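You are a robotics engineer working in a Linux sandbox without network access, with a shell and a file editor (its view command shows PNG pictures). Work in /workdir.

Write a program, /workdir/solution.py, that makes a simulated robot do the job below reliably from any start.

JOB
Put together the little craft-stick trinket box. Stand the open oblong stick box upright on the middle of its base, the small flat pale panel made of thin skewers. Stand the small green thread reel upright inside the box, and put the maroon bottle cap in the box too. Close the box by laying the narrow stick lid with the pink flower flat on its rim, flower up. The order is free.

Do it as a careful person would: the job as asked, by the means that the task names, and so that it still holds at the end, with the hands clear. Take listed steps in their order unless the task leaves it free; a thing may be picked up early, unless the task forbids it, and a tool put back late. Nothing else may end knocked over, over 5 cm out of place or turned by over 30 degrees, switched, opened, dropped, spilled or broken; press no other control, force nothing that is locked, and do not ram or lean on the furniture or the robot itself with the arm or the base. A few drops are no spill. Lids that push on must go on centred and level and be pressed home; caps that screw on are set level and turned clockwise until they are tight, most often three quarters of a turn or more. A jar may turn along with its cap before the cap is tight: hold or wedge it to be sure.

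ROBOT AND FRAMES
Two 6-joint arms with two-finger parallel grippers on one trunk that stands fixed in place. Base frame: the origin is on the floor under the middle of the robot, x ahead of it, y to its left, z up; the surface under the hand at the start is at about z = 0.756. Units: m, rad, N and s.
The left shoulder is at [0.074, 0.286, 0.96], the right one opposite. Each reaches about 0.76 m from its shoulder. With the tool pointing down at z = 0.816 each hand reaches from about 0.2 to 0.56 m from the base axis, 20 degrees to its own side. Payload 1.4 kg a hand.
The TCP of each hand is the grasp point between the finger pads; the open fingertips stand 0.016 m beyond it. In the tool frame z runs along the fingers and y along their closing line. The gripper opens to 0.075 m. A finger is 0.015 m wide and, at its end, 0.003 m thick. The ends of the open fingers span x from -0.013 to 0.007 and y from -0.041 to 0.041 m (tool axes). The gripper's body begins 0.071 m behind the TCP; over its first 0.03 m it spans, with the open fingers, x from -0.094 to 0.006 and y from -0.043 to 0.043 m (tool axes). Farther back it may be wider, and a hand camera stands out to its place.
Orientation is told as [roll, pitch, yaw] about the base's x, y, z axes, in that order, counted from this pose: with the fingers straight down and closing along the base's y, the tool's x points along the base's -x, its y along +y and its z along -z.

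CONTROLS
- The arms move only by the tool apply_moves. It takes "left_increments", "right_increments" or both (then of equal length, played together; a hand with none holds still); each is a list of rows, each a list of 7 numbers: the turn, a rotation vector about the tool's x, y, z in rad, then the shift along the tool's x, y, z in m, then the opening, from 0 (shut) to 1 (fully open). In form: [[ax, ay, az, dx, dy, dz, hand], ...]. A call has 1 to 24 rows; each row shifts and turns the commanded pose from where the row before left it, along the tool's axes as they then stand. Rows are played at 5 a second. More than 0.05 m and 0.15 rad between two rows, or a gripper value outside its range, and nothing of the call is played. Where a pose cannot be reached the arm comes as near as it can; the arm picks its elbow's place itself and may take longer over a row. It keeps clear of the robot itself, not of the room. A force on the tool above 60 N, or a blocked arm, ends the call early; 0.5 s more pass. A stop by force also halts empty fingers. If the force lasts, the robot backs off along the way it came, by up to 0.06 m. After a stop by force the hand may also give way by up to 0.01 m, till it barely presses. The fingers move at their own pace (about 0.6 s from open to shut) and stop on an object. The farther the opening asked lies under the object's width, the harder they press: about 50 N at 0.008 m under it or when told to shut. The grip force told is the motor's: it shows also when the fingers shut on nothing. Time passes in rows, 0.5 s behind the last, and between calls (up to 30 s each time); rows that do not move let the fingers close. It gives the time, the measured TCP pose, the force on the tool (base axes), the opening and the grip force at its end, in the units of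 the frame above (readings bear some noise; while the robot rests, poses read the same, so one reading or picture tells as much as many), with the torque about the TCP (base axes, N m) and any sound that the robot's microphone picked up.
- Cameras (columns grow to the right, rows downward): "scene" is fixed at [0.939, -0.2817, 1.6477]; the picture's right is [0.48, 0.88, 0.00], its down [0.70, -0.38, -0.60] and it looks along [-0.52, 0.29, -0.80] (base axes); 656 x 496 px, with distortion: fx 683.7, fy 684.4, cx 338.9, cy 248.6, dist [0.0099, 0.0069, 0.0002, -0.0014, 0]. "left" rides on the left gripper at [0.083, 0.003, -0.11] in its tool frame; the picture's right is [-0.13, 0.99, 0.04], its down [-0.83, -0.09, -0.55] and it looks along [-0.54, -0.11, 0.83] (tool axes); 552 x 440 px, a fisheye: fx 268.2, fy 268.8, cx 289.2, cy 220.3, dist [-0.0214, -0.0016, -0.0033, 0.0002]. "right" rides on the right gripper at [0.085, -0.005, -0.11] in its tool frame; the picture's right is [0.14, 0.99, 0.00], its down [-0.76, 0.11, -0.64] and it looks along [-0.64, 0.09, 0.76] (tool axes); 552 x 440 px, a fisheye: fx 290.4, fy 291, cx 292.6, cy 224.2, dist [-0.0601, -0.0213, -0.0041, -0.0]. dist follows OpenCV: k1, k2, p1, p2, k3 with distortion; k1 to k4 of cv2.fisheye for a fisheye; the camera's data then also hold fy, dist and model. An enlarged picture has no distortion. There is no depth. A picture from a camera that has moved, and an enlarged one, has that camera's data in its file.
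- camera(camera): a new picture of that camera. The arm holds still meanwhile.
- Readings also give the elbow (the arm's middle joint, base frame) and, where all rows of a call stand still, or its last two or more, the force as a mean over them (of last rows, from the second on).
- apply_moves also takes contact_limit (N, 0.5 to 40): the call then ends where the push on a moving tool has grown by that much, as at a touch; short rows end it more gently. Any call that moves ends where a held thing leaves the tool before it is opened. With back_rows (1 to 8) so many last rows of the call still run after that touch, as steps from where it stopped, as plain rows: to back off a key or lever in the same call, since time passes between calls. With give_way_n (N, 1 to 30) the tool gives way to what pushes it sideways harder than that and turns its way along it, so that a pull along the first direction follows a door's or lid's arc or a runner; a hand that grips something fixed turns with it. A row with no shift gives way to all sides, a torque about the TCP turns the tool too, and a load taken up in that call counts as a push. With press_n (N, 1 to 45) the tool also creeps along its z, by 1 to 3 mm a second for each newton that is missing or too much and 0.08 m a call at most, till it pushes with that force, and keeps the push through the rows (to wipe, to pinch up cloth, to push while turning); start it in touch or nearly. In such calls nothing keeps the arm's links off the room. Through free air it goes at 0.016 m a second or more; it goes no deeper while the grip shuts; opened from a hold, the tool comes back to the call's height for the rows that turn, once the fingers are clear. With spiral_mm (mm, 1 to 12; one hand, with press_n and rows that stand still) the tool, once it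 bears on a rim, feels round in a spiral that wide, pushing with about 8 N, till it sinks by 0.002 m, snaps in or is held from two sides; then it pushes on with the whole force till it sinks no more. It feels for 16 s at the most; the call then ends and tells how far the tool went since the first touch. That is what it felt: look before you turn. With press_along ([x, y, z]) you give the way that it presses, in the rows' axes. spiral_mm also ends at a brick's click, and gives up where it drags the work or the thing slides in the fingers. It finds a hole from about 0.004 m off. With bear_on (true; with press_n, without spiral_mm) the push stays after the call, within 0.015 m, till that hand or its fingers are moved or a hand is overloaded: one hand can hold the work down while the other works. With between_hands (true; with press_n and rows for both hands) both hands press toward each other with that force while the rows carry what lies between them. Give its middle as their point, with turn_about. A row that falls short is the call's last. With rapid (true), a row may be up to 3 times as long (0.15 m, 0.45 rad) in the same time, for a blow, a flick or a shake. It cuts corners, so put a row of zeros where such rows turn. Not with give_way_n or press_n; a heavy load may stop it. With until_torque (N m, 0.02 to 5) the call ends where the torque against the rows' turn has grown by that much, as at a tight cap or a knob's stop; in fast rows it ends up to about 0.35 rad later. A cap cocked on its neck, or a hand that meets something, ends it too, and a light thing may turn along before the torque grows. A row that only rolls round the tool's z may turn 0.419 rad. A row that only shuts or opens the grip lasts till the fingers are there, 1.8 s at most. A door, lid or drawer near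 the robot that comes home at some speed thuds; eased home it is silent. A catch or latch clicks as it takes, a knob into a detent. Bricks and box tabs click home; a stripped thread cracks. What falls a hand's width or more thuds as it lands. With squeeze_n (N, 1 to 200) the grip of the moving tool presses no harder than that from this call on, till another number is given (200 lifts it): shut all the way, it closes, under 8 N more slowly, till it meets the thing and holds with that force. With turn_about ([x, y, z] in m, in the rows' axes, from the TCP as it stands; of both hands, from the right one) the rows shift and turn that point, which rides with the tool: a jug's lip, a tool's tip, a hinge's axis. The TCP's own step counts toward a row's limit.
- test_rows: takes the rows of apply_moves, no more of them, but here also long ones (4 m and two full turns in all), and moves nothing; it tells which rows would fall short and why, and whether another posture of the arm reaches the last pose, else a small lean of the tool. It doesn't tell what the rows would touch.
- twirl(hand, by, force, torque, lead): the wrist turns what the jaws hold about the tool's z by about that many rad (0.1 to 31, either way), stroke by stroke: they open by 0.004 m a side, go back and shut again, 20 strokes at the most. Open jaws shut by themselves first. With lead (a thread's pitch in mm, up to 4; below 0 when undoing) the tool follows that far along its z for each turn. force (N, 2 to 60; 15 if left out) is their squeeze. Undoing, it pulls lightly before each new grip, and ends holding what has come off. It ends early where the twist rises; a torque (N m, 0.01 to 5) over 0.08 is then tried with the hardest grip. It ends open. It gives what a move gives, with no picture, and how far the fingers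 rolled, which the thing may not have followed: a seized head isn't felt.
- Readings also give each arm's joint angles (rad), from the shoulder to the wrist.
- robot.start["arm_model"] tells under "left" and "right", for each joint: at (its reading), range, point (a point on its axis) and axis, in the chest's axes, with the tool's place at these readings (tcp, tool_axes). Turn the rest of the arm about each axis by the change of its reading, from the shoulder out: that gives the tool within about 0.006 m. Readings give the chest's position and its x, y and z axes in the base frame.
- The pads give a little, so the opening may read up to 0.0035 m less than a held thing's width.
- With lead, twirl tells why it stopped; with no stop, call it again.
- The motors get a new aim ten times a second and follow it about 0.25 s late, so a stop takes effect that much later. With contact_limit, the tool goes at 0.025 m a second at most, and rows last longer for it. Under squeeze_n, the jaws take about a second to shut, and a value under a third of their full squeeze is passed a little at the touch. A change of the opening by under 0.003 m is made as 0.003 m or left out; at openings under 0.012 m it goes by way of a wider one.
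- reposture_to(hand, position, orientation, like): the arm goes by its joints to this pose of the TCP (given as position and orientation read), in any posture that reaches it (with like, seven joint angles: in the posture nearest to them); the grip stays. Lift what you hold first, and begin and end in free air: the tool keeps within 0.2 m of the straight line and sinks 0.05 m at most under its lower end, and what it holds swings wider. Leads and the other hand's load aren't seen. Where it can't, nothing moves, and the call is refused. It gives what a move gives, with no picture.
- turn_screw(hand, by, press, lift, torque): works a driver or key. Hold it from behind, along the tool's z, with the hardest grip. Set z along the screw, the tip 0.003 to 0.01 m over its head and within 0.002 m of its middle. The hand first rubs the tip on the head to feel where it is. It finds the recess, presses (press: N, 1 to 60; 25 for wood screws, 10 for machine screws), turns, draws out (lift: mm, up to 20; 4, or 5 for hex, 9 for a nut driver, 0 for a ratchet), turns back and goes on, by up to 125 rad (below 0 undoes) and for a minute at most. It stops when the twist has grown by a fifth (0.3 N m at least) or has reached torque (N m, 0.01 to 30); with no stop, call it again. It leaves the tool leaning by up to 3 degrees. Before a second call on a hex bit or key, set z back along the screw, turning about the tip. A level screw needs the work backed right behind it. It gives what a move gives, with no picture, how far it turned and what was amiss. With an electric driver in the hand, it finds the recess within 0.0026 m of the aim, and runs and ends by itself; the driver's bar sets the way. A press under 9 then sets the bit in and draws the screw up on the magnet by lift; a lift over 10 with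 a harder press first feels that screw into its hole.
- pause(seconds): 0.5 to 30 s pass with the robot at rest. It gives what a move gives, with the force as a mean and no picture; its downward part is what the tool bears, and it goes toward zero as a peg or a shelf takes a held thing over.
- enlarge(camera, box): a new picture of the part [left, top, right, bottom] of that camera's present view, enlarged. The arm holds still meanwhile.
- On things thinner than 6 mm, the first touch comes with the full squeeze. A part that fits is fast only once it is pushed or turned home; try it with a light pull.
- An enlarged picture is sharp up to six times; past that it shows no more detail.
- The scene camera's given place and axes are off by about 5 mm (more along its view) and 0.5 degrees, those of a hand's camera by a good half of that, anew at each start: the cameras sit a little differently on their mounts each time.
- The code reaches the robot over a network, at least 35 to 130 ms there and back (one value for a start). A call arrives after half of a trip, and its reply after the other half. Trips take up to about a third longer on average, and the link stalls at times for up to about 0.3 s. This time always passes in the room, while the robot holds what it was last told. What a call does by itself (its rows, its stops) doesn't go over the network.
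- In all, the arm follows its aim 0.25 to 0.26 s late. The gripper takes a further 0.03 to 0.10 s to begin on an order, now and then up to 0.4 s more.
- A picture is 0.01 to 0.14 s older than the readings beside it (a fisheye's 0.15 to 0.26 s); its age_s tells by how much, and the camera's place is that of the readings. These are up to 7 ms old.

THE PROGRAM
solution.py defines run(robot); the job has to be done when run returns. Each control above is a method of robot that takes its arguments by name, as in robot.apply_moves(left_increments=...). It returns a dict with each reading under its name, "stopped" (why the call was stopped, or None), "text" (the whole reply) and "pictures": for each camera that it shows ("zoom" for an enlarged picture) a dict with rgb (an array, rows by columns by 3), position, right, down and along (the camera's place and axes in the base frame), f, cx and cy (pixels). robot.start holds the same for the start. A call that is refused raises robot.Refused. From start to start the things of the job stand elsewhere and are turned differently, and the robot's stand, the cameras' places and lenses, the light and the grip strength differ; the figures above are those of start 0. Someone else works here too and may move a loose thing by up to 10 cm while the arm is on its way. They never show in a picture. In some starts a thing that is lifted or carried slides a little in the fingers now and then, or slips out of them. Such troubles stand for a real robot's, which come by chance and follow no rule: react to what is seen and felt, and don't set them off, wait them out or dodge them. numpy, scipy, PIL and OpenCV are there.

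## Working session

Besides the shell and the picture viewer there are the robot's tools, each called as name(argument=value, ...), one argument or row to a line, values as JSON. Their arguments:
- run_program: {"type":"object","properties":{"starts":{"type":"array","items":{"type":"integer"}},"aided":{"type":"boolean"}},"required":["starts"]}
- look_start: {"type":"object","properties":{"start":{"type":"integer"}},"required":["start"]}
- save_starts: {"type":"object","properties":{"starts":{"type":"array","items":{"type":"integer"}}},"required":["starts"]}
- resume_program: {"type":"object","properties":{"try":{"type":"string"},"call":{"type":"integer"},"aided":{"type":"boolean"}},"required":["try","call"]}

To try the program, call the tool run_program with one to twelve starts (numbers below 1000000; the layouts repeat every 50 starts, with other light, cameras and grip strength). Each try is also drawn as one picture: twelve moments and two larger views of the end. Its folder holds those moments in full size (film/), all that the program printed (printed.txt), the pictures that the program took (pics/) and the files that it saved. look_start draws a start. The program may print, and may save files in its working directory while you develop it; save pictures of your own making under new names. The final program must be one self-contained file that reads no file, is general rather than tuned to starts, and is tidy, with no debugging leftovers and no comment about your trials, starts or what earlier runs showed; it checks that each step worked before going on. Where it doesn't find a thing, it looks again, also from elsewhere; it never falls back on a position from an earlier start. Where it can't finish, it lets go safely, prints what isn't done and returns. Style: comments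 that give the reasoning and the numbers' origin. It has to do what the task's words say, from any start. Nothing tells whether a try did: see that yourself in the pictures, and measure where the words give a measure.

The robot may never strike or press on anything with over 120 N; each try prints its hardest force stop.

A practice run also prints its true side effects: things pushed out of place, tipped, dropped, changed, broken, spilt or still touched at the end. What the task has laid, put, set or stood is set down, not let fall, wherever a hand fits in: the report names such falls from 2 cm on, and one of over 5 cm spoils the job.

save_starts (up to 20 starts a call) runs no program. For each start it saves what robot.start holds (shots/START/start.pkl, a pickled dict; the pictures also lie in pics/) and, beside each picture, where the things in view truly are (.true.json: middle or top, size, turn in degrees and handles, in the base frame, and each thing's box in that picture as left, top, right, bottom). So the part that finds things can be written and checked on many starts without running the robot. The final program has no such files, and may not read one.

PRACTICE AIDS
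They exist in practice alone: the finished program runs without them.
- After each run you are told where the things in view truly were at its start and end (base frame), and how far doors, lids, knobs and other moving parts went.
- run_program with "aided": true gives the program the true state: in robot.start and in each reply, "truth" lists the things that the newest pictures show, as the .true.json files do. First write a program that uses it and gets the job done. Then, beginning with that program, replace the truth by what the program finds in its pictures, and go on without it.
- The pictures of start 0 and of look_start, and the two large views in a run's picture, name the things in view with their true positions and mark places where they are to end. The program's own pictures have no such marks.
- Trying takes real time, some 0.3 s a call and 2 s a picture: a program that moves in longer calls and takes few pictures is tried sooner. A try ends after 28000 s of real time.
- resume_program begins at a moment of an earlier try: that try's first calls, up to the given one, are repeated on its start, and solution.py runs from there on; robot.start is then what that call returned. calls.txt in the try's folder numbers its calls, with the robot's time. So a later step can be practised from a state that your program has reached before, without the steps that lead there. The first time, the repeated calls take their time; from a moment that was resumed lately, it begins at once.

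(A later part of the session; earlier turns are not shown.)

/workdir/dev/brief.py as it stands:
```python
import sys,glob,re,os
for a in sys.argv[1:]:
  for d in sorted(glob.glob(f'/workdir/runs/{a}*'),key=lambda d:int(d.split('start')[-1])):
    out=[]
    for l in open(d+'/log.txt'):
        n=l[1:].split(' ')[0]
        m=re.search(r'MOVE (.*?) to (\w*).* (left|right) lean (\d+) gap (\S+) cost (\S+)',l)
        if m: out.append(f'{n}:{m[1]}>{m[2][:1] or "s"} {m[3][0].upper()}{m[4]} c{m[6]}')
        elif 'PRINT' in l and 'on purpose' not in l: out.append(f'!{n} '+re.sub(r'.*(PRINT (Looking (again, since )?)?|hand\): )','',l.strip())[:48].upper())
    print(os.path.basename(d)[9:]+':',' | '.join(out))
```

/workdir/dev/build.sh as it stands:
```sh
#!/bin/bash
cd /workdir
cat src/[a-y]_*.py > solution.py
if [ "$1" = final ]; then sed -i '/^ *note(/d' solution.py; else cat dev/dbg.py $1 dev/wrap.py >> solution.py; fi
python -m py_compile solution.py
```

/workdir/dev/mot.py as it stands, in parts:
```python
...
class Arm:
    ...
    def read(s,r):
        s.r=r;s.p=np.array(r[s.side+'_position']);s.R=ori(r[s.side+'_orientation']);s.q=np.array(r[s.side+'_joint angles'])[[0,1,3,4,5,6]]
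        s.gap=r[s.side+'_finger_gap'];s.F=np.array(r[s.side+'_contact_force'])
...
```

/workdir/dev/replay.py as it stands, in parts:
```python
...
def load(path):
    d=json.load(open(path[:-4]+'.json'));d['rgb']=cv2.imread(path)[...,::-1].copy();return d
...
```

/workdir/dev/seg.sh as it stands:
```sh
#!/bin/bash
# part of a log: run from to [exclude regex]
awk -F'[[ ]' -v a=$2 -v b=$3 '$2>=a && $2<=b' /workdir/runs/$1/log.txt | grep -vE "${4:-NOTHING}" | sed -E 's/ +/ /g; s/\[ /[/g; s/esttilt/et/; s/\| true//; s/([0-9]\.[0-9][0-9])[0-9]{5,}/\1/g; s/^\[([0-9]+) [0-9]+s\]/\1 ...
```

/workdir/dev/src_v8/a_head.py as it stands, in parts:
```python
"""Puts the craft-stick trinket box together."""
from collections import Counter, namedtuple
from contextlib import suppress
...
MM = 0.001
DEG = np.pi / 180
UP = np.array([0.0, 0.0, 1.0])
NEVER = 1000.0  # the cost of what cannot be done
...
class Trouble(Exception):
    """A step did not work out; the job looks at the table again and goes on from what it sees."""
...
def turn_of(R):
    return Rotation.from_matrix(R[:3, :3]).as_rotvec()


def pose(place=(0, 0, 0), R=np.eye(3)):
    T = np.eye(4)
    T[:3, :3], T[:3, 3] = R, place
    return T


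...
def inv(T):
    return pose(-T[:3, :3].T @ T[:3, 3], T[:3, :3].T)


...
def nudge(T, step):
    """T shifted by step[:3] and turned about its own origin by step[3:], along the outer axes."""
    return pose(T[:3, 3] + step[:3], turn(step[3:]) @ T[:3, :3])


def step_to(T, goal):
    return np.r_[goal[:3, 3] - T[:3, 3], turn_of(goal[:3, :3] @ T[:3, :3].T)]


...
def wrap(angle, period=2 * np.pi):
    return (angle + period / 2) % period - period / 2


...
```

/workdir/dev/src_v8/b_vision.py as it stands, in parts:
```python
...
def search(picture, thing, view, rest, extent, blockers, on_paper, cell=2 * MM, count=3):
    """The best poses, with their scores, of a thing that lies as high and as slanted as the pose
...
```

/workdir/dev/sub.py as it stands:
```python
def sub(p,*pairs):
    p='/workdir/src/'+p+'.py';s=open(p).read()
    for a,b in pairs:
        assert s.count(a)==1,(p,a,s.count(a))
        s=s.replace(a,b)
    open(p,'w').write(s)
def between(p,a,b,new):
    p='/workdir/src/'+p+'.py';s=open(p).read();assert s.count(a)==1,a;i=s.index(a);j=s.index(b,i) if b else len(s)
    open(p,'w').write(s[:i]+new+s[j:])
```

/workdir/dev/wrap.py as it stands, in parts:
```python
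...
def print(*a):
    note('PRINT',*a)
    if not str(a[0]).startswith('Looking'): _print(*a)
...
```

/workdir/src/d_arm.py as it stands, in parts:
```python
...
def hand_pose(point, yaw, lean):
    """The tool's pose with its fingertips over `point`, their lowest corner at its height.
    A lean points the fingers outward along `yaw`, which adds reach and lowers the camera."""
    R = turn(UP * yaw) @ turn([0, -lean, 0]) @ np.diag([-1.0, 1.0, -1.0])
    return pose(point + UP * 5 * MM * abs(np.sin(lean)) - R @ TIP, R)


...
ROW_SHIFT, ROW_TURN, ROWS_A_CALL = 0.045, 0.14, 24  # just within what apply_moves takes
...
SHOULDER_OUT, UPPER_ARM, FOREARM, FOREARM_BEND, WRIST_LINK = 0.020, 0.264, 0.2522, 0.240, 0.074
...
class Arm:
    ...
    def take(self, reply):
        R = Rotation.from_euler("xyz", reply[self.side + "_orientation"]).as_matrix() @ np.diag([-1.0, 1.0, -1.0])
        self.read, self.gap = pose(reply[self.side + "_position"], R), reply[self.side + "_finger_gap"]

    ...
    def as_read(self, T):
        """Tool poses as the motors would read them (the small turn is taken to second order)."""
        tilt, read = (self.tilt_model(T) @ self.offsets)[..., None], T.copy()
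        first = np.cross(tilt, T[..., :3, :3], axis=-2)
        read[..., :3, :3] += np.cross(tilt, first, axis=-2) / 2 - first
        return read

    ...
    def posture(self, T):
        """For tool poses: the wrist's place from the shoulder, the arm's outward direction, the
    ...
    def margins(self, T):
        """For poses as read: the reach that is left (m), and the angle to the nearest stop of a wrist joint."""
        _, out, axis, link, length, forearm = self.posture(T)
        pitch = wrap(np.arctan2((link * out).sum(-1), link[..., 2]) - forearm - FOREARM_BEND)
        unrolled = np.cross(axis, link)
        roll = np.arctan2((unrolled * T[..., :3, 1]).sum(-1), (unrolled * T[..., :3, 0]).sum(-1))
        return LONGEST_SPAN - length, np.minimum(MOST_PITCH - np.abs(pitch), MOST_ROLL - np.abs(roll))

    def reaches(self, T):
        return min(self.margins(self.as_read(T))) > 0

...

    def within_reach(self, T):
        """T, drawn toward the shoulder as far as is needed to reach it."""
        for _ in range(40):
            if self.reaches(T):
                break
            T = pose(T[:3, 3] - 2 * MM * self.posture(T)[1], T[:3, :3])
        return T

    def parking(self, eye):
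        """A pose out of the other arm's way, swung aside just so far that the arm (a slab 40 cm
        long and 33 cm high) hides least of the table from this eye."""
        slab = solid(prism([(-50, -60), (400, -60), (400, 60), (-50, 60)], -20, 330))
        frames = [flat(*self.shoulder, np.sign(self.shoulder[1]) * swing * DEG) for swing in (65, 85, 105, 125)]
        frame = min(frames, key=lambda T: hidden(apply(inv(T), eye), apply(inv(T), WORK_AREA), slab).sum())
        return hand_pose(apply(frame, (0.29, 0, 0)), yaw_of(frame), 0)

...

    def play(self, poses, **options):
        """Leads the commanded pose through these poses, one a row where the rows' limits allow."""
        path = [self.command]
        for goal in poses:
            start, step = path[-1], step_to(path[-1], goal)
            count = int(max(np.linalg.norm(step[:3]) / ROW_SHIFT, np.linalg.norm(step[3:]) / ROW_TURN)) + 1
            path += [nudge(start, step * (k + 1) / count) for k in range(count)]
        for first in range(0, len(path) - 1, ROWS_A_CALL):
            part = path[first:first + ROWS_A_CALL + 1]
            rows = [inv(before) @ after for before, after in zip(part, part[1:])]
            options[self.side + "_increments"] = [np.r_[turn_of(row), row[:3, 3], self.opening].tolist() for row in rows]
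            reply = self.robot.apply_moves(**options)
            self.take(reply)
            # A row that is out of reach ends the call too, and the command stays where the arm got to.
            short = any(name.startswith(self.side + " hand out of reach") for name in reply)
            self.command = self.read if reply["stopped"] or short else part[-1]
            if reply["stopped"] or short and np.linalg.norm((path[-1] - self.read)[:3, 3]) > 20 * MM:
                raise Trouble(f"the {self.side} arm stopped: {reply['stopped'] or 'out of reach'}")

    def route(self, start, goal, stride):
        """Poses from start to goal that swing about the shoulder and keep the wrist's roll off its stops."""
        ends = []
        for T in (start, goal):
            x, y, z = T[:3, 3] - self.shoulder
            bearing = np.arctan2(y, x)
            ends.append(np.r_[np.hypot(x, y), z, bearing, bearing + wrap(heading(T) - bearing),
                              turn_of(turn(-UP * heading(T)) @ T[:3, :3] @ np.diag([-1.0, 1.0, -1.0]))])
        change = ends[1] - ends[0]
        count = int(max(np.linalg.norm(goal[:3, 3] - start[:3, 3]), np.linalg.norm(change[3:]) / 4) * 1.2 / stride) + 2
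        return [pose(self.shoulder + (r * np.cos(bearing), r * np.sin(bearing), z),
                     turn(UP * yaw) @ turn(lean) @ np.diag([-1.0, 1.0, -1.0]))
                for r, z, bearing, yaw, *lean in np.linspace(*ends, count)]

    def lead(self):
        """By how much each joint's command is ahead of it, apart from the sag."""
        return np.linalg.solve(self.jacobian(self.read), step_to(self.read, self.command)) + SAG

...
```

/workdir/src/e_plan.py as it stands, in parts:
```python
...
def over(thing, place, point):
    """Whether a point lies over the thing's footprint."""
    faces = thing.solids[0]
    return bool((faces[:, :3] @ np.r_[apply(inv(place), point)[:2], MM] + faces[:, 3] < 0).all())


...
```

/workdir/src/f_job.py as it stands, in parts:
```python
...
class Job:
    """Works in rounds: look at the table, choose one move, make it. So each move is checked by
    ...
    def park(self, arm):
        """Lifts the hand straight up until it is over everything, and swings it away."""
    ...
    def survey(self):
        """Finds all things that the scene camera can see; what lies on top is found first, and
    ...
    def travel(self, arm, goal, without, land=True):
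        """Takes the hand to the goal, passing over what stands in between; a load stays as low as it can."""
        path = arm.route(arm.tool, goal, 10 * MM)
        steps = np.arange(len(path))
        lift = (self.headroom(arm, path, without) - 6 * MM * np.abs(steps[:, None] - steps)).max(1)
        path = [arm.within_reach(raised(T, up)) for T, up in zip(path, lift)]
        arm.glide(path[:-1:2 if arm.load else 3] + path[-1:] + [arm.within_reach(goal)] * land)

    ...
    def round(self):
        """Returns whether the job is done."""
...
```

run_program(
  starts=[169,172,173,174,175,176,177,178,179,200,201,202],
  aided=true,
)

```text
start 169: the program ran to its end; ended at 302 s after 376 calls; force stops 0; side effects: none; picture: runs/041_start169/film.png
truly, at the start (base frame, m): stick box middle [0.473, -0.152, 0.78], turned -21.0 degrees; middle of the skewer panel, across the skewers top [0.523, 0.16, 0.764], turned -15.0 degrees; green thread reel middle [0.4, 0.302, 0.767], turned -80.0 degrees; stick box top [0.472, -0.155, 0.766], turned -16.0 degrees; maroon bottle cap middle [0.366, 0.365, 0.763], turned 132.0 degrees; flower lid middle [0.407, -0.037, 0.77], turned -139.0 degrees; peg lever middle [0.434, 0.201, 0.768], turned to -0.0 degrees (shut 0.0, open 16.0); clamping peg middle [0.434, 0.208, 0.76], turned -85.0 degrees; skewer panel middle [0.523, 0.16, 0.761], turned -15.0 degrees
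truly, at the end (base frame, m): stick box middle [0.52, 0.156, 0.787], turned 71.0 degrees; middle of the skewer panel, across the skewers top [0.523, 0.16, 0.764], turned -15.0 degrees; green thread reel middle [0.528, 0.177, 0.783], turned 174.0 degrees; stick box top [0.523, 0.155, 0.773], turned 75.0 degrees; maroon bottle cap middle [0.518, 0.137, 0.779], turned 66.0 degrees; flower lid middle [0.522, 0.154, 0.822], turned -100.0 degrees; cotton rag middle [0.459, 0.713, 0.758], its own corners [[0.291, 0.817, 0.759], [0.349, 0.563, 0.759], [0.609, 0.616, 0.758], [0.552, 0.869, 0.759]], 100% lying open
truly, parts that move: peg lever turns from 0 (shut) to 16 (open) degrees: -0 at the start, -0 to -0 on the way, -0 at the end
The trinket box is put together.

start 172: the program ran to its end; ended at 22 s after 22 calls; force stops 0; side effects: none; picture: runs/041_start172/film.png
truly, at the start (base frame, m): stick box middle [0.446, -0.333, 0.786], turned 20.0 degrees; middle of the skewer panel, across the skewers top [0.458, -0.11, 0.771], turned -141.0 degrees; green thread reel middle [0.508, 0.017, 0.774], turned -152.0 degrees; stick box top [0.447, -0.336, 0.773], turned 24.0 degrees; maroon bottle cap middle [0.323, 0.007, 0.77], turned 106.0 degrees; flower lid middle [0.33, -0.223, 0.777], turned 83.0 degrees; peg lever middle [0.368, -0.023, 0.774], turned to -0.0 degrees (shut 0.0, open 16.0); clamping peg middle [0.368, -0.016, 0.767], turned -96.0 degrees; skewer panel middle [0.458, -0.11, 0.767], turned -141.0 degrees; wood chip middle [0.638, -0.321, 0.842], turned -121.0 degrees
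truly, at the end (base frame, m): stick box middle [0.446, -0.333, 0.786], turned 20.0 degrees; middle of the skewer panel, across the skewers top [0.458, -0.11, 0.771], turned -141.0 degrees; green thread reel middle [0.508, 0.017, 0.774], turned -152.0 degrees; stick box top [0.447, -0.336, 0.773], turned 24.0 degrees; maroon bottle cap middle [0.323, 0.007, 0.77], turned 106.0 degrees; flower lid middle [0.33, -0.223, 0.777], turned 83.0 degrees; cotton rag middle [0.514, 0.665, 0.764], its own corners [[0.368, 0.8, 0.765], [0.376, 0.539, 0.766], [0.641, 0.54, 0.764], [0.635, 0.799, 0.766]], 100% lying open; peg lever middle [0.368, -0.023, 0.774], turned to -0.0 degrees (shut 0.0, open 16.0); clamping peg middle [0.368, -0.016, 0.767], turned -96.0 degrees; skewer panel middle [0.458, -0.11, 0.767], turned -141.0 degrees
truly, parts that move: peg lever turns from 0 (shut) to 16 (open) degrees: -0 at the start, -0 to -0 on the way, -0 at the end
The hands are not parked, since the right arm stopped: out of reach.
Not done: the box does not stand on the middle of its base.
Not done: the cap is not in its place in the box.
Not done: the reel is not in its place in the box.
Not done: the lid does not lie flat on the box.

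start 173: the program ran to its end; ended at 457 s after 533 calls; force stops 0; side effects: none; picture: runs/041_start173/film.png
truly, at the start (base frame, m): stick box middle [0.581, -0.257, 0.778], turned -138.0 degrees; middle of the skewer panel, across the skewers top [0.565, -0.063, 0.763], turned 164.0 degrees; green thread reel middle [0.603, 0.115, 0.765], turned -145.0 degrees; stick box top [0.579, -0.255, 0.765], turned -134.0 degrees; maroon bottle cap middle [0.583, 0.272, 0.761], turned 77.0 degrees; flower lid middle [0.443, -0.236, 0.768], turned 15.0 degrees; peg lever middle [0.496, 0.053, 0.766], turned to -0.0 degrees (shut 0.0, open 16.0); clamping peg middle [0.496, 0.06, 0.759], turned -91.0 degrees; skewer panel middle [0.565, -0.063, 0.759], turned 164.0 degrees
truly, at the end (base frame, m): stick box middle [0.566, -0.064, 0.785], turned -115.0 degrees; middle of the skewer panel, across the skewers top [0.565, -0.063, 0.763], turned 164.0 degrees; green thread reel middle [0.556, -0.084, 0.782], turned -107.0 degrees; stick box top [0.564, -0.063, 0.772], turned -111.0 degrees; flower lid middle [0.561, -0.067, 0.821], turned -107.0 degrees
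truly, parts that move: peg lever turns from 0 (shut) to 16 (open) degrees: -0 at the start, -0 to -0 on the way, -0 at the end
The trinket box is put together.

start 174: the program ran to its end; ended at 415 s after 470 calls; force stops 0; side effects: none; picture: runs/041_start174/film.png
truly, at the start (base frame, m): stick box middle [0.475, -0.325, 0.773], turned -17.0 degrees; middle of the skewer panel, across the skewers top [0.578, -0.171, 0.758], turned -133.0 degrees; green thread reel middle [0.526, 0.015, 0.761], turned 100.0 degrees; stick box top [0.474, -0.328, 0.76], turned -13.0 degrees; maroon bottle cap middle [0.508, 0.137, 0.757], turned 155.0 degrees; flower lid middle [0.355, -0.304, 0.764], turned 114.0 degrees; peg lever middle [0.411, -0.065, 0.762], turned to -0.0 degrees (shut 0.0, open 16.0); clamping peg middle [0.411, -0.059, 0.754], turned -91.0 degrees; skewer panel middle [0.578, -0.171, 0.754], turned -133.0 degrees
truly, at the end (base frame, m): stick box middle [0.578, -0.17, 0.78], turned -49.0 degrees; middle of the skewer panel, across the skewers top [0.578, -0.17, 0.758], turned -133.0 degrees; green thread reel middle [0.592, -0.188, 0.777], turned -153.0 degrees; stick box top [0.576, -0.172, 0.767], turned -45.0 degrees; maroon bottle cap middle [0.565, -0.161, 0.773], turned -142.0 degrees; flower lid middle [0.576, -0.174, 0.816], turned -39.0 degrees; cotton rag middle [0.502, 0.679, 0.752], its own corners [[0.346, 0.802, 0.752], [0.374, 0.543, 0.753], [0.638, 0.565, 0.751], [0.611, 0.823, 0.753]], 100% lying open
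truly, parts that move: peg lever turns from 0 (shut) to 16 (open) degrees: -0 at the start, -0 to -0 on the way, -0 at the end
The trinket box is put together.

start 175: the program ran to its end; ended at 421 s after 513 calls; force stops 0; side effects: none; picture: runs/041_start175/film.png
truly, at the start (base frame, m): stick box middle [0.577, -0.199, 0.791], turned 12.0 degrees; middle of the skewer panel, across the skewers top [0.603, -0.074, 0.776], turned -103.0 degrees; green thread reel middle [0.584, 0.185, 0.779], turned -167.0 degrees; stick box top [0.578, -0.201, 0.778], turned 17.0 degrees; maroon bottle cap middle [0.42, 0.158, 0.775], turned 82.0 degrees; flower lid middle [0.387, -0.279, 0.782], turned -31.0 degrees; peg lever middle [0.452, 0.036, 0.78], turned to -0.0 degrees (shut 0.0, open 16.0); clamping peg middle [0.452, 0.043, 0.772], turned -93.0 degrees; skewer panel middle [0.603, -0.074, 0.772], turned -103.0 degrees
truly, at the end (base frame, m): stick box middle [0.6, -0.075, 0.798], turned 159.0 degrees; middle of the skewer panel, across the skewers top [0.602, -0.074, 0.776], turned -103.0 degrees; green thread reel middle [0.579, -0.066, 0.795], turned -167.0 degrees; stick box top [0.601, -0.073, 0.785], turned 163.0 degrees; maroon bottle cap middle [0.621, -0.077, 0.791], turned 157.0 degrees; flower lid middle [0.602, -0.075, 0.834], turned -12.0 degrees
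truly, parts that move: peg lever turns from 0 (shut) to 16 (open) degrees: -0 at the start, -0 to -0 on the way, -0 at the end
The trinket box is put together.

start 176: the program ran to its end; ended at 340 s after 454 calls; force stops 0; side effects: none; picture: runs/041_start176/film.png
truly, at the start (base frame, m): stick box middle [0.521, -0.101, 0.781], turned 179.0 degrees; middle of the skewer panel, across the skewers top [0.518, 0.033, 0.766], turned 170.0 degrees; green thread reel middle [0.519, 0.221, 0.769], turned 117.0 degrees; stick box top [0.521, -0.099, 0.768], turned -177.0 degrees; maroon bottle cap middle [0.414, 0.315, 0.765], turned -161.0 degrees; flower lid middle [0.356, -0.042, 0.772], turned 127.0 degrees; peg lever middle [0.352, 0.151, 0.77], turned to -0.0 degrees (shut 0.0, open 16.0); clamping peg middle [0.351, 0.158, 0.762], turned -86.0 degrees; skewer panel middle [0.518, 0.033, 0.762], turned 170.0 degrees; pen stand with a star middle [0.646, 0.144, 0.801], turned -139.0 degrees; braided stick pot middle [0.732, 0.196, 0.886], turned -74.0 degrees
truly, at the end (base frame, m): stick box middle [0.523, 0.032, 0.788], turned -108.0 degrees; middle of the skewer panel, across the skewers top [0.519, 0.031, 0.766], turned 170.0 degrees; green thread reel middle [0.515, 0.011, 0.785], turned -170.0 degrees; stick box top [0.521, 0.032, 0.775], turned -104.0 degrees; maroon bottle cap middle [0.525, 0.051, 0.781], turned -171.0 degrees; flower lid middle [0.522, 0.03, 0.824], turned -99.0 degrees; cotton rag middle [0.386, 0.731, 0.76], its own corners [[0.22, 0.84, 0.76], [0.272, 0.584, 0.761], [0.533, 0.63, 0.759], [0.483, 0.884, 0.761]], 100% lying open
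truly, parts that move: peg lever turns from 0 (shut) to 16 (open) degrees: -0 at the start, -0 to -0 on the way, -0 at the end
The trinket box is put together.

start 177: the program ran to its end; ended at 289 s after 375 calls; force stops 0; side effects: none; picture: runs/041_start177/film.png
truly, at the start (base frame, m): stick box middle [0.571, -0.28, 0.777], turned -118.0 degrees; middle of the skewer panel, across the skewers top [0.479, -0.113, 0.762], turned 16.0 degrees; green thread reel middle [0.548, 0.007, 0.765], turned -29.0 degrees; stick box top [0.569, -0.279, 0.764], turned -113.0 degrees; maroon bottle cap middle [0.447, 0.173, 0.761], turned -57.0 degrees; flower lid middle [0.384, -0.288, 0.768], turned 13.0 degrees; peg lever middle [0.496, 0.003, 0.765], turned to -0.0 degrees (shut 0.0, open 16.0); clamping peg middle [0.496, 0.01, 0.758], turned -93.0 degrees; skewer panel middle [0.479, -0.113, 0.758], turned 16.0 degrees
truly, at the end (base frame, m): stick box middle [0.483, -0.113, 0.784], turned -82.0 degrees; green thread reel middle [0.485, -0.135, 0.781], turned 43.0 degrees; maroon bottle cap middle [0.476, -0.098, 0.777], turned -64.0 degrees; flower lid middle [0.481, -0.114, 0.82], turned -72.0 degrees; cotton rag middle [0.524, 0.657, 0.755], its own corners [[0.372, 0.784, 0.756], [0.393, 0.525, 0.757], [0.657, 0.539, 0.755], [0.638, 0.798, 0.757]], 100% lying open
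truly, parts that move: peg lever turns from 0 (shut) to 16 (open) degrees: -0 at the start, -0 to -0 on the way, -0 at the end
The trinket box is put together.

start 178: the program ran to its end; ended at 358 s after 483 calls; force stops 0; side effects: none; picture: runs/041_start178/film.png
truly, at the start (base frame, m): stick box middle [0.591, -0.014, 0.785], turned -166.0 degrees; middle of the skewer panel, across the skewers top [0.558, 0.134, 0.77], turned 9.0 degrees; green thread reel middle [0.539, 0.265, 0.772], turned -51.0 degrees; stick box top [0.59, -0.012, 0.772], turned -162.0 degrees; maroon bottle cap middle [0.504, 0.348, 0.768], turned -8.0 degrees; flower lid middle [0.412, -0.074, 0.775], turned -114.0 degrees; peg lever middle [0.449, 0.202, 0.773], turned to -0.0 degrees (shut 0.0, open 16.0); clamping peg middle [0.45, 0.209, 0.766], turned -93.0 degrees; skewer panel middle [0.558, 0.134, 0.766], turned 9.0 degrees
truly, at the end (base frame, m): stick box middle [0.557, 0.132, 0.792], turned 93.0 degrees; middle of the skewer panel, across the skewers top [0.558, 0.134, 0.77], turned 9.0 degrees; green thread reel middle [0.557, 0.153, 0.789], turned -134.0 degrees; stick box top [0.559, 0.132, 0.779], turned 98.0 degrees; maroon bottle cap middle [0.566, 0.114, 0.785], turned -167.0 degrees; flower lid middle [0.558, 0.131, 0.828], turned -77.0 degrees; cotton rag middle [0.547, 0.713, 0.763], its own corners [[0.394, 0.84, 0.764], [0.416, 0.58, 0.765], [0.681, 0.596, 0.763], [0.66, 0.854, 0.765]], 100% lying open
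truly, parts that move: peg lever turns from 0 (shut) to 16 (open) degrees: -0 at the start, -0 to -0 on the way, -0 at the end
The trinket box is put together.

start 179: the program ran to its end; ended at 293 s after 396 calls; force stops 0; side effects: none; picture: runs/041_start179/film.png
truly, at the start (base frame, m): stick box middle [0.463, -0.297, 0.785], turned 86.0 degrees; middle of the skewer panel, across the skewers top [0.439, -0.162, 0.769], turned -94.0 degrees; green thread reel middle [0.488, -0.068, 0.772], turned -78.0 degrees; stick box top [0.465, -0.297, 0.771], turned 90.0 degrees; maroon bottle cap middle [0.539, 0.101, 0.768], turned -151.0 degrees; flower lid middle [0.306, -0.195, 0.775], turned 125.0 degrees; peg lever middle [0.376, -0.064, 0.773], turned to -0.0 degrees (shut 0.0, open 16.0); clamping peg middle [0.377, -0.057, 0.765], turned -94.0 degrees; skewer panel middle [0.439, -0.162, 0.765], turned -94.0 degrees; wood chip middle [0.661, -0.291, 0.84], turned -119.0 degrees
truly, at the end (base frame, m): stick box middle [0.435, -0.156, 0.792], turned -11.0 degrees; middle of the skewer panel, across the skewers top [0.439, -0.162, 0.769], turned -94.0 degrees; green thread reel middle [0.456, -0.161, 0.788], turned 93.0 degrees; stick box top [0.435, -0.159, 0.778], turned -6.0 degrees; maroon bottle cap middle [0.418, -0.155, 0.784], turned 25.0 degrees; flower lid middle [0.438, -0.159, 0.827], turned -1.0 degrees; cotton rag middle [0.504, 0.69, 0.763], its own corners [[0.355, 0.821, 0.763], [0.371, 0.561, 0.764], [0.636, 0.569, 0.763], [0.621, 0.829, 0.764]], 100% lying open; purple tape piece middle [0.375, -0.903, 0.766], turned -99.0 degrees
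truly, parts that move: peg lever turns from 0 (shut) to 16 (open) degrees: -0 at the start, -0 to -0 on the way, -0 at the end
The trinket box is put together.

start 200: the program ran to its end; ended at 384 s after 473 calls; force stops 0; side effects: none; picture: runs/041_start200/film.png
truly, at the start (base frame, m): stick box middle [0.518, -0.142, 0.779], turned -9.0 degrees; middle of the skewer panel, across the skewers top [0.555, -0.019, 0.763], turned -154.0 degrees; green thread reel middle [0.405, 0.151, 0.766], turned 107.0 degrees; stick box top [0.518, -0.145, 0.765], turned -5.0 degrees; maroon bottle cap middle [0.538, 0.262, 0.762], turned -120.0 degrees; flower lid middle [0.381, -0.241, 0.769], turned 95.0 degrees; peg lever middle [0.443, 0.069, 0.767], turned to -0.0 degrees (shut 0.0, open 16.0); clamping peg middle [0.444, 0.075, 0.76], turned -96.0 degrees; skewer panel middle [0.555, -0.019, 0.76], turned -154.0 degrees
truly, at the end (base frame, m): stick box middle [0.552, -0.021, 0.786], turned 110.0 degrees; middle of the skewer panel, across the skewers top [0.555, -0.019, 0.763], turned -154.0 degrees; green thread reel middle [0.546, -0.001, 0.782], turned 40.0 degrees; stick box top [0.554, -0.02, 0.772], turned 114.0 degrees; maroon bottle cap middle [0.565, -0.037, 0.778], turned -145.0 degrees; flower lid middle [0.558, -0.015, 0.821], turned 119.0 degrees
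truly, parts that move: peg lever turns from 0 (shut) to 16 (open) degrees: -0 at the start, -0 to -0 on the way, -0 at the end
The trinket box is put together.

start 201: the program ran to its end; ended at 632 s after 737 calls; force stops 0; side effects: none; picture: runs/041_start201/film.png
truly, at the start (base frame, m): stick box middle [0.593, -0.148, 0.784], turned 143.0 degrees; middle of the skewer panel, across the skewers top [0.534, 0.031, 0.768], turned 166.0 degrees; green thread reel middle [0.55, 0.158, 0.771], turned -18.0 degrees; stick box top [0.594, -0.146, 0.77], turned 147.0 degrees; maroon bottle cap middle [0.454, 0.258, 0.767], turned -11.0 degrees; flower lid middle [0.433, -0.229, 0.774], turned 100.0 degrees; peg lever middle [0.434, 0.081, 0.772], turned to -0.0 degrees (shut 0.0, open 16.0); clamping peg middle [0.433, 0.087, 0.764], turned -85.0 degrees; skewer panel middle [0.534, 0.031, 0.764], turned 166.0 degrees
truly, at the end (base frame, m): stick box middle [0.541, 0.033, 0.791], turned -109.0 degrees; middle of the skewer panel, across the skewers top [0.535, 0.032, 0.768], turned 167.0 degrees; green thread reel middle [0.529, 0.019, 0.787], turned 57.0 degrees; stick box top [0.538, 0.033, 0.777], turned -105.0 degrees; maroon bottle cap middle [0.539, 0.051, 0.783], turned 112.0 degrees; flower lid middle [0.538, 0.034, 0.826], turned 84.0 degrees; cotton rag middle [0.449, 0.771, 0.762], its own corners [[0.281, 0.877, 0.762], [0.337, 0.622, 0.763], [0.597, 0.673, 0.762], [0.542, 0.926, 0.763]], 100% lying open
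truly, parts that move: peg lever turns from 0 (shut) to 16 (open) degrees: -0 at the start, -0 to -0 on the way, -0 at the end
The trinket box is put together.

start 202: the program ran to its end; ended at 335 s after 399 calls; force stops 0; side effects: none; picture: runs/041_start202/film.png
truly, at the start (base frame, m): stick box middle [0.508, -0.21, 0.79], turned -155.0 degrees; middle of the skewer panel, across the skewers top [0.521, -0.023, 0.775], turned -154.0 degrees; green thread reel middle [0.582, 0.158, 0.778], turned 87.0 degrees; stick box top [0.506, -0.208, 0.777], turned -151.0 degrees; maroon bottle cap middle [0.354, 0.205, 0.774], turned -97.0 degrees; flower lid middle [0.38, -0.126, 0.781], turned 126.0 degrees; peg lever middle [0.436, 0.154, 0.779], turned to -0.0 degrees (shut 0.0, open 16.0); clamping peg middle [0.436, 0.161, 0.771], turned -90.0 degrees; skewer panel middle [0.521, -0.023, 0.771], turned -154.0 degrees
truly, at the end (base frame, m): stick box middle [0.521, -0.018, 0.797], turned 107.0 degrees; middle of the skewer panel, across the skewers top [0.521, -0.023, 0.775], turned -154.0 degrees; green thread reel middle [0.517, 0.002, 0.794], turned 19.0 degrees; stick box top [0.524, -0.017, 0.784], turned 111.0 degrees; maroon bottle cap middle [0.53, -0.038, 0.79], turned -101.0 degrees; flower lid middle [0.528, -0.014, 0.833], turned 116.0 degrees
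truly, parts that move: peg lever turns from 0 (shut) to 16 (open) degrees: -0 at the start, -0 to -0 on the way, -0 at the end
The trinket box is put together.
```

save_starts(
  starts=[172],
)

```text
shots/172: start.pkl, pics/000_scene.true.json, pics/000_right.true.json, pics/000_left.true.json
```

```bash
cd /workdir; python dev/brief.py 041 | cut -c1-420; ls shots | wc -l; sed -n 1,30p dev/lib.py
```

```text
169: 8:box>p L35 c12.7 | 66:cap>b L20 c2.9 | 175:reel>b L20 c3.8 | 284:lid>b L20 c3.0 | !376 THE TRINKET BOX IS PUT TOGETHER.
172: !2 THE RIGHT ARM STOPPED: OUT OF REACH. | !3 THE RIGHT ARM STOPPED: OUT OF REACH. | !4 THE RIGHT ARM STOPPED: OUT OF REACH. | !5 THE RIGHT ARM STOPPED: OUT OF REACH. | !6 THE RIGHT ARM STOPPED: OUT OF REACH. | !7 THE RIGHT ARM STOPPED: OUT OF REACH. | !8 THE RIGHT ARM STOPPED: OUT OF REACH. | !9 THE RIGHT ARM STOPPED: OUT OF REACH. | !10 THE RIGHT ARM STOPPED: OUT OF REACH. | !11 THE RIGHT ARM STOPPED: OUT OF RE
173: 8:cap>s L30 c6.2 | 73:cap>b R30 c3.2 | 182:reel>s L30 c6.5 | 258:reel>b R20 c3.6 | 370:box>p R30 c3.2 | 455:lid>b R30 c2.8 | !533 THE TRINKET BOX IS PUT TOGETHER.
174: 8:box>p R20 c14.1 | !12 THE BOX IS NOT WHERE IT WAS. | 21:box>s R0 c14.7 | 88:cap>b L30 c3.9 | 206:reel>b R30 c3.9 | 311:box>p R20 c3.0 | 387:lid>b R0 c9.8 | !470 THE TRINKET BOX IS PUT TOGETHER.
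175: 8:box>s R20 c13.8 | 71:cap>b L20 c2.8 | 182:reel>b L20 c3.7 | 300:box>p R30 c3.7 | 383:lid>b R40 c7.0 | !409 THE FINGERS DID NOT GET THE LID. | 430:lid>b R35 c7.2 | !513 THE TRINKET BOX IS PUT TOGETHER.
176: 9:box>s R20 c12.1 | 72:cap>b L20 c2.5 | 170:reel>b L20 c3.6 | 280:box>p L20 c3.0 | 369:lid>b L30 c3.3 | !454 THE TRINKET BOX IS PUT TOGETHER.
177: 8:cap>b R35 c4.7 | 107:reel>b R30 c4.1 | 212:box>p R30 c2.7 | 293:lid>b R10 c2.5 | !375 THE TRINKET BOX IS PUT TOGETHER.
178: 8:box>s R30 c13.3 | 71:cap>b L20 c2.7 | 197:reel>b L20 c3.6 | 307:box>p L30 c2.8 | 393:lid>b L30 c3.2 | !483 THE TRINKET BOX IS PUT TOGETHER.
179: 8:cap>b R40 c6.2 | 122:reel>b R20 c3.6 | 223:box>p R0 c2.5 | 310:lid>b R0 c4.0 | !396 THE TRINKET BOX IS PUT TOGETHER.
200: 8:box>s R20 c12.1 | 76:cap>b L20 c2.5 | 181:reel>b L20 c3.6 | 300:box>p R30 c3.3 | 395:lid>b R30 c3.9 | !473 THE TRINKET BOX IS PUT TOGETHER.
201: 8:box>s R20 c13.8 | 73:cap>b L30 c3.2 | !84 THE CAP IS NO LONGER AS IT WAS. | 94:cap>b L30 c3.7 | 226:reel>b L30 c4.4 | 354:box>p L30 c3.4 | !381 THE HELD THING LEFT THE TOOL; THE COMMANDED POSE | 409:box>p R30 c2.9 | 527:lid>b R35 c6.5 | !563 THE HELD THING LEFT THE TOOL; THE COMMANDED POSE | 593:lid>b L35 c5.9 | !624 THE FINGERS DO NOT GET DOWN BESIDE THE LID. | 650:lid>b R35 c6.9 | !737 THE TRINKET BOX IS PUT
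202: 8:box>p R30 c12.8 | 76:cap>b L35 c4.5 | !80 THE CAP IS NOT WHERE IT WAS. | 89:cap>b L35 c4.9 | 195:reel>b L30 c3.9 | 310:lid>b R30 c3.1 | !399 THE TRINKET BOX IS PUT TOGETHER.
51
import glob,pickle,json,time,sys,os
for _f in sorted(glob.glob('/workdir/src/[a-y]_*.py')): exec(compile(open(_f).read(),_f,'exec'))
exec(open('/workdir/dev/dbg.py').read())
```

```bash
cd /workdir; cat > dev/t40.py <<'EOF'
exec(open('/workdir/dev/lib.py').read())
np.set_printoptions(precision=2,suppress=True,linewidth=150)
def note(*a,**k): pass
def joints(arm,T):
    wrist,out,axis,link,length,forearm=arm.posture(T)
    fourth=wrist-WRIST_LINK*link; elbow=fourth-FOREARM*(out*np.sin(forearm)+UP*np.cos(forearm))-SHOULDER_OUT*out
    q2=np.arctan2(elbow@out,elbow[2])
    pitch=wrap(np.arctan2(link@out,link[2])-forearm-FOREARM_BEND)
    unrolled=np.cross(axis,link)
    return np.array([np.arctan2(out[1],out[0]),q2,forearm+FOREARM_BEND-q2,pitch,np.arccos(T[:3,2]@axis),np.arctan2(unrolled@T[:3,1],unrolled@T[:3,0])])
class R:
    def __init__(s,st): s.start=st
if __name__=='__main__':
  for n in sys.argv[1:] or sorted(os.listdir('/workdir/shots'),key=int):
    st=pickle.load(open(f'/workdir/shots/{n}/start.pkl','rb'))
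    job=Job(R(st));out=[]
    for arm in job.arms:
        got=[]
        arm.play=lambda poses,**k:got.extend(poses)
        job.park(arm)
        q=np.array([joints(arm,T) for T in [arm.read]+got])
        if sys.argv[1:]:
            print(st[arm.side+'_position'],st[arm.side+'_joint angles'])
            print(np.c_[q,np.array([arm.read]+got)[:,:3,3]*100])
        out.append((arm.read[:3,3],q[0,3].round(3),q[1:,3].max().round(3) if got else 0))
    print(n,*[x for o in out for x in o])
EOF
python dev/t40.py 172 | tail -22
```

```text
 [  0.46   0.31   1.43   1.38   1.58   0.28  34.76  42.63  98.86]
 [  0.55   0.3    1.45   1.37   1.58   0.24  33.03  45.36  98.73]
 [  0.65   0.28   1.47   1.36   1.58   0.2   31.05  47.88  98.6 ]
 [  0.75   0.27   1.49   1.36   1.58   0.16  28.84  50.16  98.47]
 [  0.85   0.26   1.51   1.35   1.58   0.12  26.44  52.17  98.34]
 [  0.94   0.25   1.53   1.34   1.58   0.07  23.86  53.9   98.21]
 [  1.04   0.24   1.55   1.33   1.58   0.03  21.15  55.34  98.07]
 [  1.14   0.23   1.57   1.33   1.58  -0.01  18.33  56.48  97.94]]
[0.2747, -0.3277, 1.0337] [-0.11, -0.024, 0.0, 1.637, 1.532, 1.564, -0.12]
[[ -0.11  -0.02   1.64   1.53   1.56   0.12  27.47 -32.77 103.37]
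 [ -0.11  -0.34   1.88   1.59   1.56   0.12  19.18 -31.86 103.51]
 [ -0.22  -0.29   1.89   1.55   1.57   0.1   20.12 -33.49 102.56]
 [ -0.32   0.04   1.62   1.48   1.57   0.09  28.22 -37.72 102.14]
 [ -0.42   0.06   1.62   1.46   1.57   0.08  28.01 -40.25 101.56]
 [ -0.52   0.09   1.62   1.44   1.57   0.07  27.51 -42.82 100.97]
 [ -0.63   0.11   1.61   1.42   1.57   0.05  26.71 -45.38 100.39]
 [ -0.73   0.14   1.6    1.4    1.58   0.04  25.6  -47.9   99.8 ]
 [ -0.83   0.17   1.59   1.38   1.58   0.03  24.2  -50.35  99.22]
 [ -0.93   0.2    1.58   1.36   1.58   0.02  22.51 -52.68  98.63]
 [ -1.04   0.23   1.57   1.34   1.58   0.01  20.53 -54.88  98.04]
 [ -1.14   0.25   1.56   1.33   1.58  -0.01  18.27 -56.89  97.46]]
172 [0.27 0.02 1.  ] 1.5 1.5 [ 0.27 -0.33  1.03] 1.534 1.594
```

```bash
cd /workdir; cat > /tmp/e.py <<'EOF'
exec(open('/workdir/dev/sub.py').read())
between('d_arm','    def within_reach(','    def parking','''    def within_reach(self, T):
        """The nearest pose to T that the arm reaches: drawn toward the shoulder or, less gladly, lowered."""
        if self.reaches(T):
            return T
        inward, down = np.mgrid[0:81:2, 0:31:3].reshape(2, -1) * MM
        near = np.repeat(T[None], len(down), 0)
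        near[:, :3, 3] -= np.outer(inward, self.posture(T)[1]) + np.outer(down, UP)
        return near[np.argmin(inward + 5 * down + NEVER * ~self.reaches(near))]

''')
sub('d_arm',('return min(self.margins(self.as_read(T))) > 0','return np.minimum(*self.margins(self.as_read(T))) > 0'))
EOF
python /tmp/e.py; python dev/t40.py | awk '{print}' | sort -k1n | cut -c1-120 | awk 'NR%3==0'; python dev/t40.py | grep -E "1\.5[1-9][0-9]*( \[|$)|1\.[6-9][0-9]*( \[|$)"
```

```text
2 [0.27 0.07 1.  ] 1.445 1.445 [ 0.23 -0.49  1.  ] 1.405 1.405
5 [0.27 0.03 1.  ] 1.477 1.477 [ 0.32 -0.23  1.  ] 1.411 1.411
8 [0.3  0.15 0.99] 1.392 1.392 [ 0.28 -0.43  0.99] 1.361 1.361
11 [0.31 0.12 0.99] 1.417 1.417 [ 0.27 -0.46  0.99] 1.364 1.364
14 [ 0.27 -0.    0.99] 1.499 1.499 [ 0.27 -0.29  0.99] 1.36 1.36
17 [0.26 0.09 1.03] 1.521 1.504 [ 0.25 -0.48  1.  ] 1.406 1.406
20 [0.27 0.05 0.99] 1.401 1.401 [ 0.33 -0.3   1.02] 1.467 1.467
23 [0.27 0.06 0.99] 1.404 1.404 [ 0.23 -0.5   0.99] 1.354 1.354
26 [0.31 0.13 1.  ] 1.41 1.41 [ 0.27 -0.45  0.99] 1.369 1.369
29 [ 0.27 -0.    1.  ] 1.515 1.503 [ 0.32 -0.29  1.  ] 1.402 1.402
52 [0.27 0.06 1.01] 1.458 1.458 [ 0.23 -0.49  1.03] 1.493 1.493
55 [0.27 0.04 1.  ] 1.455 1.455 [ 0.3  -0.26  1.  ] 1.397 1.397
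58 [0.27 0.2  1.03] 1.531 1.505 [ 0.28 -0.43  0.99] 1.361 1.361
61 [0.29 0.16 0.99] 1.382 1.382 [ 0.29 -0.15  0.99] 1.383 1.383
64 [0.27 0.01 0.99] 1.463 1.463 [ 0.2  -0.52  0.99] 1.356 1.356
67 [0.25 0.1  1.01] 1.426 1.426 [ 0.25 -0.48  1.  ] 1.406 1.406
172 [0.27 0.02 1.  ] 1.5 1.5 [ 0.27 -0.33  1.03] 1.534 1.492
```

```bash
cd /workdir; dev/seg.sh 041_start201 74 84 "calibrate|hold|miss" 170 | cut -c1-130 | head -24;  dev/seg.sh 041_start202 76 80 "calibrate|hold|miss|survey" 170 | cut -c1-130 | tail -6; dev/seg.sh 041_start174 8 12 "calibrate|hold|miss|survey" 170 | cut -c1-130 | tail -4
```

```text
76 search cap [(1.0, [-6.0, -6.0]), (0.3, [4.0, -2.0]), (0.24, [2.0, -14.0])] #42
77 fit cap 0.0 0.98 [7.4 1.1 -6. 0.4 3.1 0. ] #43
77 look cap [100. 2.]  [454. 258. 761.] yaw -11 tilt 0 err [-6.7 1.4 -4. ] et 0.0
77 bias left [9.1 -7.1 -3. ] shift [1.4 -4.9 -6. ] False
80 fit cap 0 0.98 [-0.4 0.2 -0.6 0.5 3.1 0. ] #44
80 look cap [100. 2.]  [454. 258. 761.] yaw -11 tilt 0 err [-7.1 1.6 -4.6] et 0.0
82 fit cap 0 0.0 [0. 0. 0. 0. 0. 0.] #45
82 fit cap 0.1 0.0 [0. 0. 0. 0. 0. 0.] #46
82 fit cap 0.12 0.0 [0. 0. 0. 0. 0. 0.] #47
82 fit cap 0.22 0.0 [0. 0. 0. 0. 0. 0.] #48
83 search cap [] #49
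84 fit cap 0.0 0.0 [0. 0. 0. 0. 0. 0.] #50
84 fit cap 0.1 0.0 [0. 0. 0. 0. 0. 0.] #51
84 fit cap 0.15 0.0 [0. 0. 0. 0. 0. 0.] #52
84 fit cap 0.25 0.0 [0. 0. 0. 0. 0. 0.] #53
84 PRINT Looking again, since the cap is no longer as it was.
76 MOVE cap to box left lean 35 gap 0.016 cost 4.5 [-7.5 16.5 20.1]
79 search cap [(0.92, [47.0, 37.0]), (0.32, [37.0, 32.0]), (0.32, [56.0, 44.0])] #44
80 fit cap 0.0 0.98 [-0. -0.3 5.4 -2.2 -1.6 -0. ] #45
80 look cap [100. 3.2]  [408. 246. 768.] yaw -96 tilt 0 err [-3. -9.2 3.6] et 0.0
80 bias left [8.9 -3.8 11.6] shift [47. 37.2 5.4] True
80 PRINT Looking again, since the cap is not where it was.
12 fit box 0.0 0.96 [-5.8 -4. -9.1 -0.6 1.1 3. ] #10
12 look box [46.3 1.6]  [507.7 -259.6 751. ] yaw -18 tilt 0 err [-9.6 1.8 -0.1] et 0.0
12 bias right [4. 4. -9.1] shift [20.1 70. -9.1] True
12 PRINT Looking again, since the box is not where it was.
```

```bash
cd /workdir; cat > /tmp/e.py <<'EOF'
exec(open('/workdir/dev/sub.py').read())
between('d_arm','    def play(','    def route','''    def play(self, poses, **options):
        """Leads the commanded pose through these poses, one a row where the rows' limits allow. A
        row that is out of reach ends its call, with the command left where the arm got to; up to
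        three such rows are passed over."""
        passed_over = 0
        while poses:
            path = [self.command]
            for goal in poses:
                start, step = path[-1], step_to(path[-1], goal)
                count = int(max(np.linalg.norm(step[:3]) / ROW_SHIFT, np.linalg.norm(step[3:]) / ROW_TURN)) + 1
                path += [nudge(start, step * (k + 1) / count) for k in range(count)]
            rows = [inv(before) @ after for before, after in zip(path, path[1:ROWS_A_CALL + 1])]
            options[self.side + "_increments"] = [np.r_[turn_of(row), row[:3, 3], self.opening].tolist() for row in rows]
            reply = self.robot.apply_moves(**options)
            self.take(reply)
            short = re.search(r"out of reach.*?row (\\d+)", reply["text"])
            self.command = self.read if reply["stopped"] or short else path[len(rows)]
            passed_over += bool(short)
            if reply["stopped"] or passed_over > 3:
                raise Trouble(f"the {self.side} arm stopped: {reply['stopped'] or 'out of reach'}")
            poses = path[1 + (int(short[1]) if short else len(rows)):]

''')
sub('a_head',('from collections import','import re\nfrom collections import'))
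EOF
python /tmp/e.py; cat > /tmp/x.py <<'EOF'
MOST_PITCH=90*DEG
def run(robot):
    job=Job(robot);job.survey()
    for arm in job.arms:
        T=hand_pose(np.array([0.5,arm.shoulder[1],0.87]),1.5*np.sign(-arm.shoulder[1]),20*DEG)
        job.travel(arm,T,());job.park(arm)
        print(arm.read[:3,3],arm.parking(job.scene.lens.pose[:3,3])[:3,3],arm.lead())
EOF
dev/build.sh /tmp/x.py
```

```text
(no output)
```

run_program(
  starts=[172],
  aided=true,
)

```text
start 172: the program ran to its end; ended at 40 s after 16 calls; force stops 0; side effects: none; picture: runs/043_start172/film.png
truly, at the start (base frame, m): stick box middle [0.446, -0.333, 0.786], turned 20.0 degrees; middle of the skewer panel, across the skewers top [0.458, -0.11, 0.771], turned -141.0 degrees; green thread reel middle [0.508, 0.017, 0.774], turned -152.0 degrees; stick box top [0.447, -0.336, 0.773], turned 24.0 degrees; maroon bottle cap middle [0.323, 0.007, 0.77], turned 106.0 degrees; flower lid middle [0.33, -0.223, 0.777], turned 83.0 degrees; peg lever middle [0.368, -0.023, 0.774], turned to -0.0 degrees (shut 0.0, open 16.0); clamping peg middle [0.368, -0.016, 0.767], turned -96.0 degrees; skewer panel middle [0.458, -0.11, 0.767], turned -141.0 degrees; wood chip middle [0.638, -0.321, 0.842], turned -121.0 degrees
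truly, at the end (base frame, m): stick box middle [0.446, -0.333, 0.786], turned 20.0 degrees; middle of the skewer panel, across the skewers top [0.458, -0.11, 0.771], turned -141.0 degrees; green thread reel middle [0.508, 0.017, 0.774], turned -152.0 degrees; stick box top [0.447, -0.336, 0.773], turned 24.0 degrees; maroon bottle cap middle [0.323, 0.007, 0.77], turned 106.0 degrees; flower lid middle [0.33, -0.223, 0.777], turned 83.0 degrees; cotton rag middle [0.514, 0.665, 0.764], its own corners [[0.368, 0.8, 0.765], [0.376, 0.539, 0.766], [0.641, 0.54, 0.764], [0.635, 0.799, 0.766]], 100% lying open; purple tape piece middle [0.333, -0.924, 0.768], turned -101.0 degrees
truly, parts that move: peg lever turns from 0 (shut) to 16 (open) degrees: -0 at the start, -0 to -0 on the way, -0 at the end
[0.2 0.6 1. ] [0.2 0.6 1. ] [ 0. -0.  0.  0. -0. -0.]
[ 0.2 -0.6  1. ] [ 0.2 -0.6  1. ] [-0. -0.  0.  0.  0.  0.]
```

```bash
cd /workdir; grep -E "TEXT|PRINT" runs/042_start172/log.txt | cut -c1-150
```

```text
grep: runs/042_start172/log.txt: No such file or directory
```

```bash
cd /workdir; grep -E "TEXT|PRINT" runs/043_start172/log.txt | cut -c1-150; cat runs/043_start172/calls.txt | tr '\n' ';'; dev/build.sh; cp -r src dev/src_v9
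```

```text
[12 26s] PRINT [0.2 0.6 1. ] [0.2 0.6 1. ] [ 0. -0.  0.  0. -0. -0.]
[16 40s] PRINT [ 0.2 -0.6  1. ] [ 0.2 -0.6  1. ] [-0. -0.  0.  0.  0.  0.]
1 4.9 s apply_moves;2 7.7 s apply_moves;3 7.8 s camera;4 9.2 s enlarge;5 10.8 s enlarge;6 11.6 s enlarge;7 12.1 s enlarge;8 12.7 s enlarge;9 18.4 s apply_moves;10 20.0 s apply_moves;11 25.4 s apply_moves;12 26.2 s apply_moves;13 31.7 s apply_moves;14 33.3 s apply_moves;15 38.7 s apply_moves;16 39.5 s apply_moves;
```

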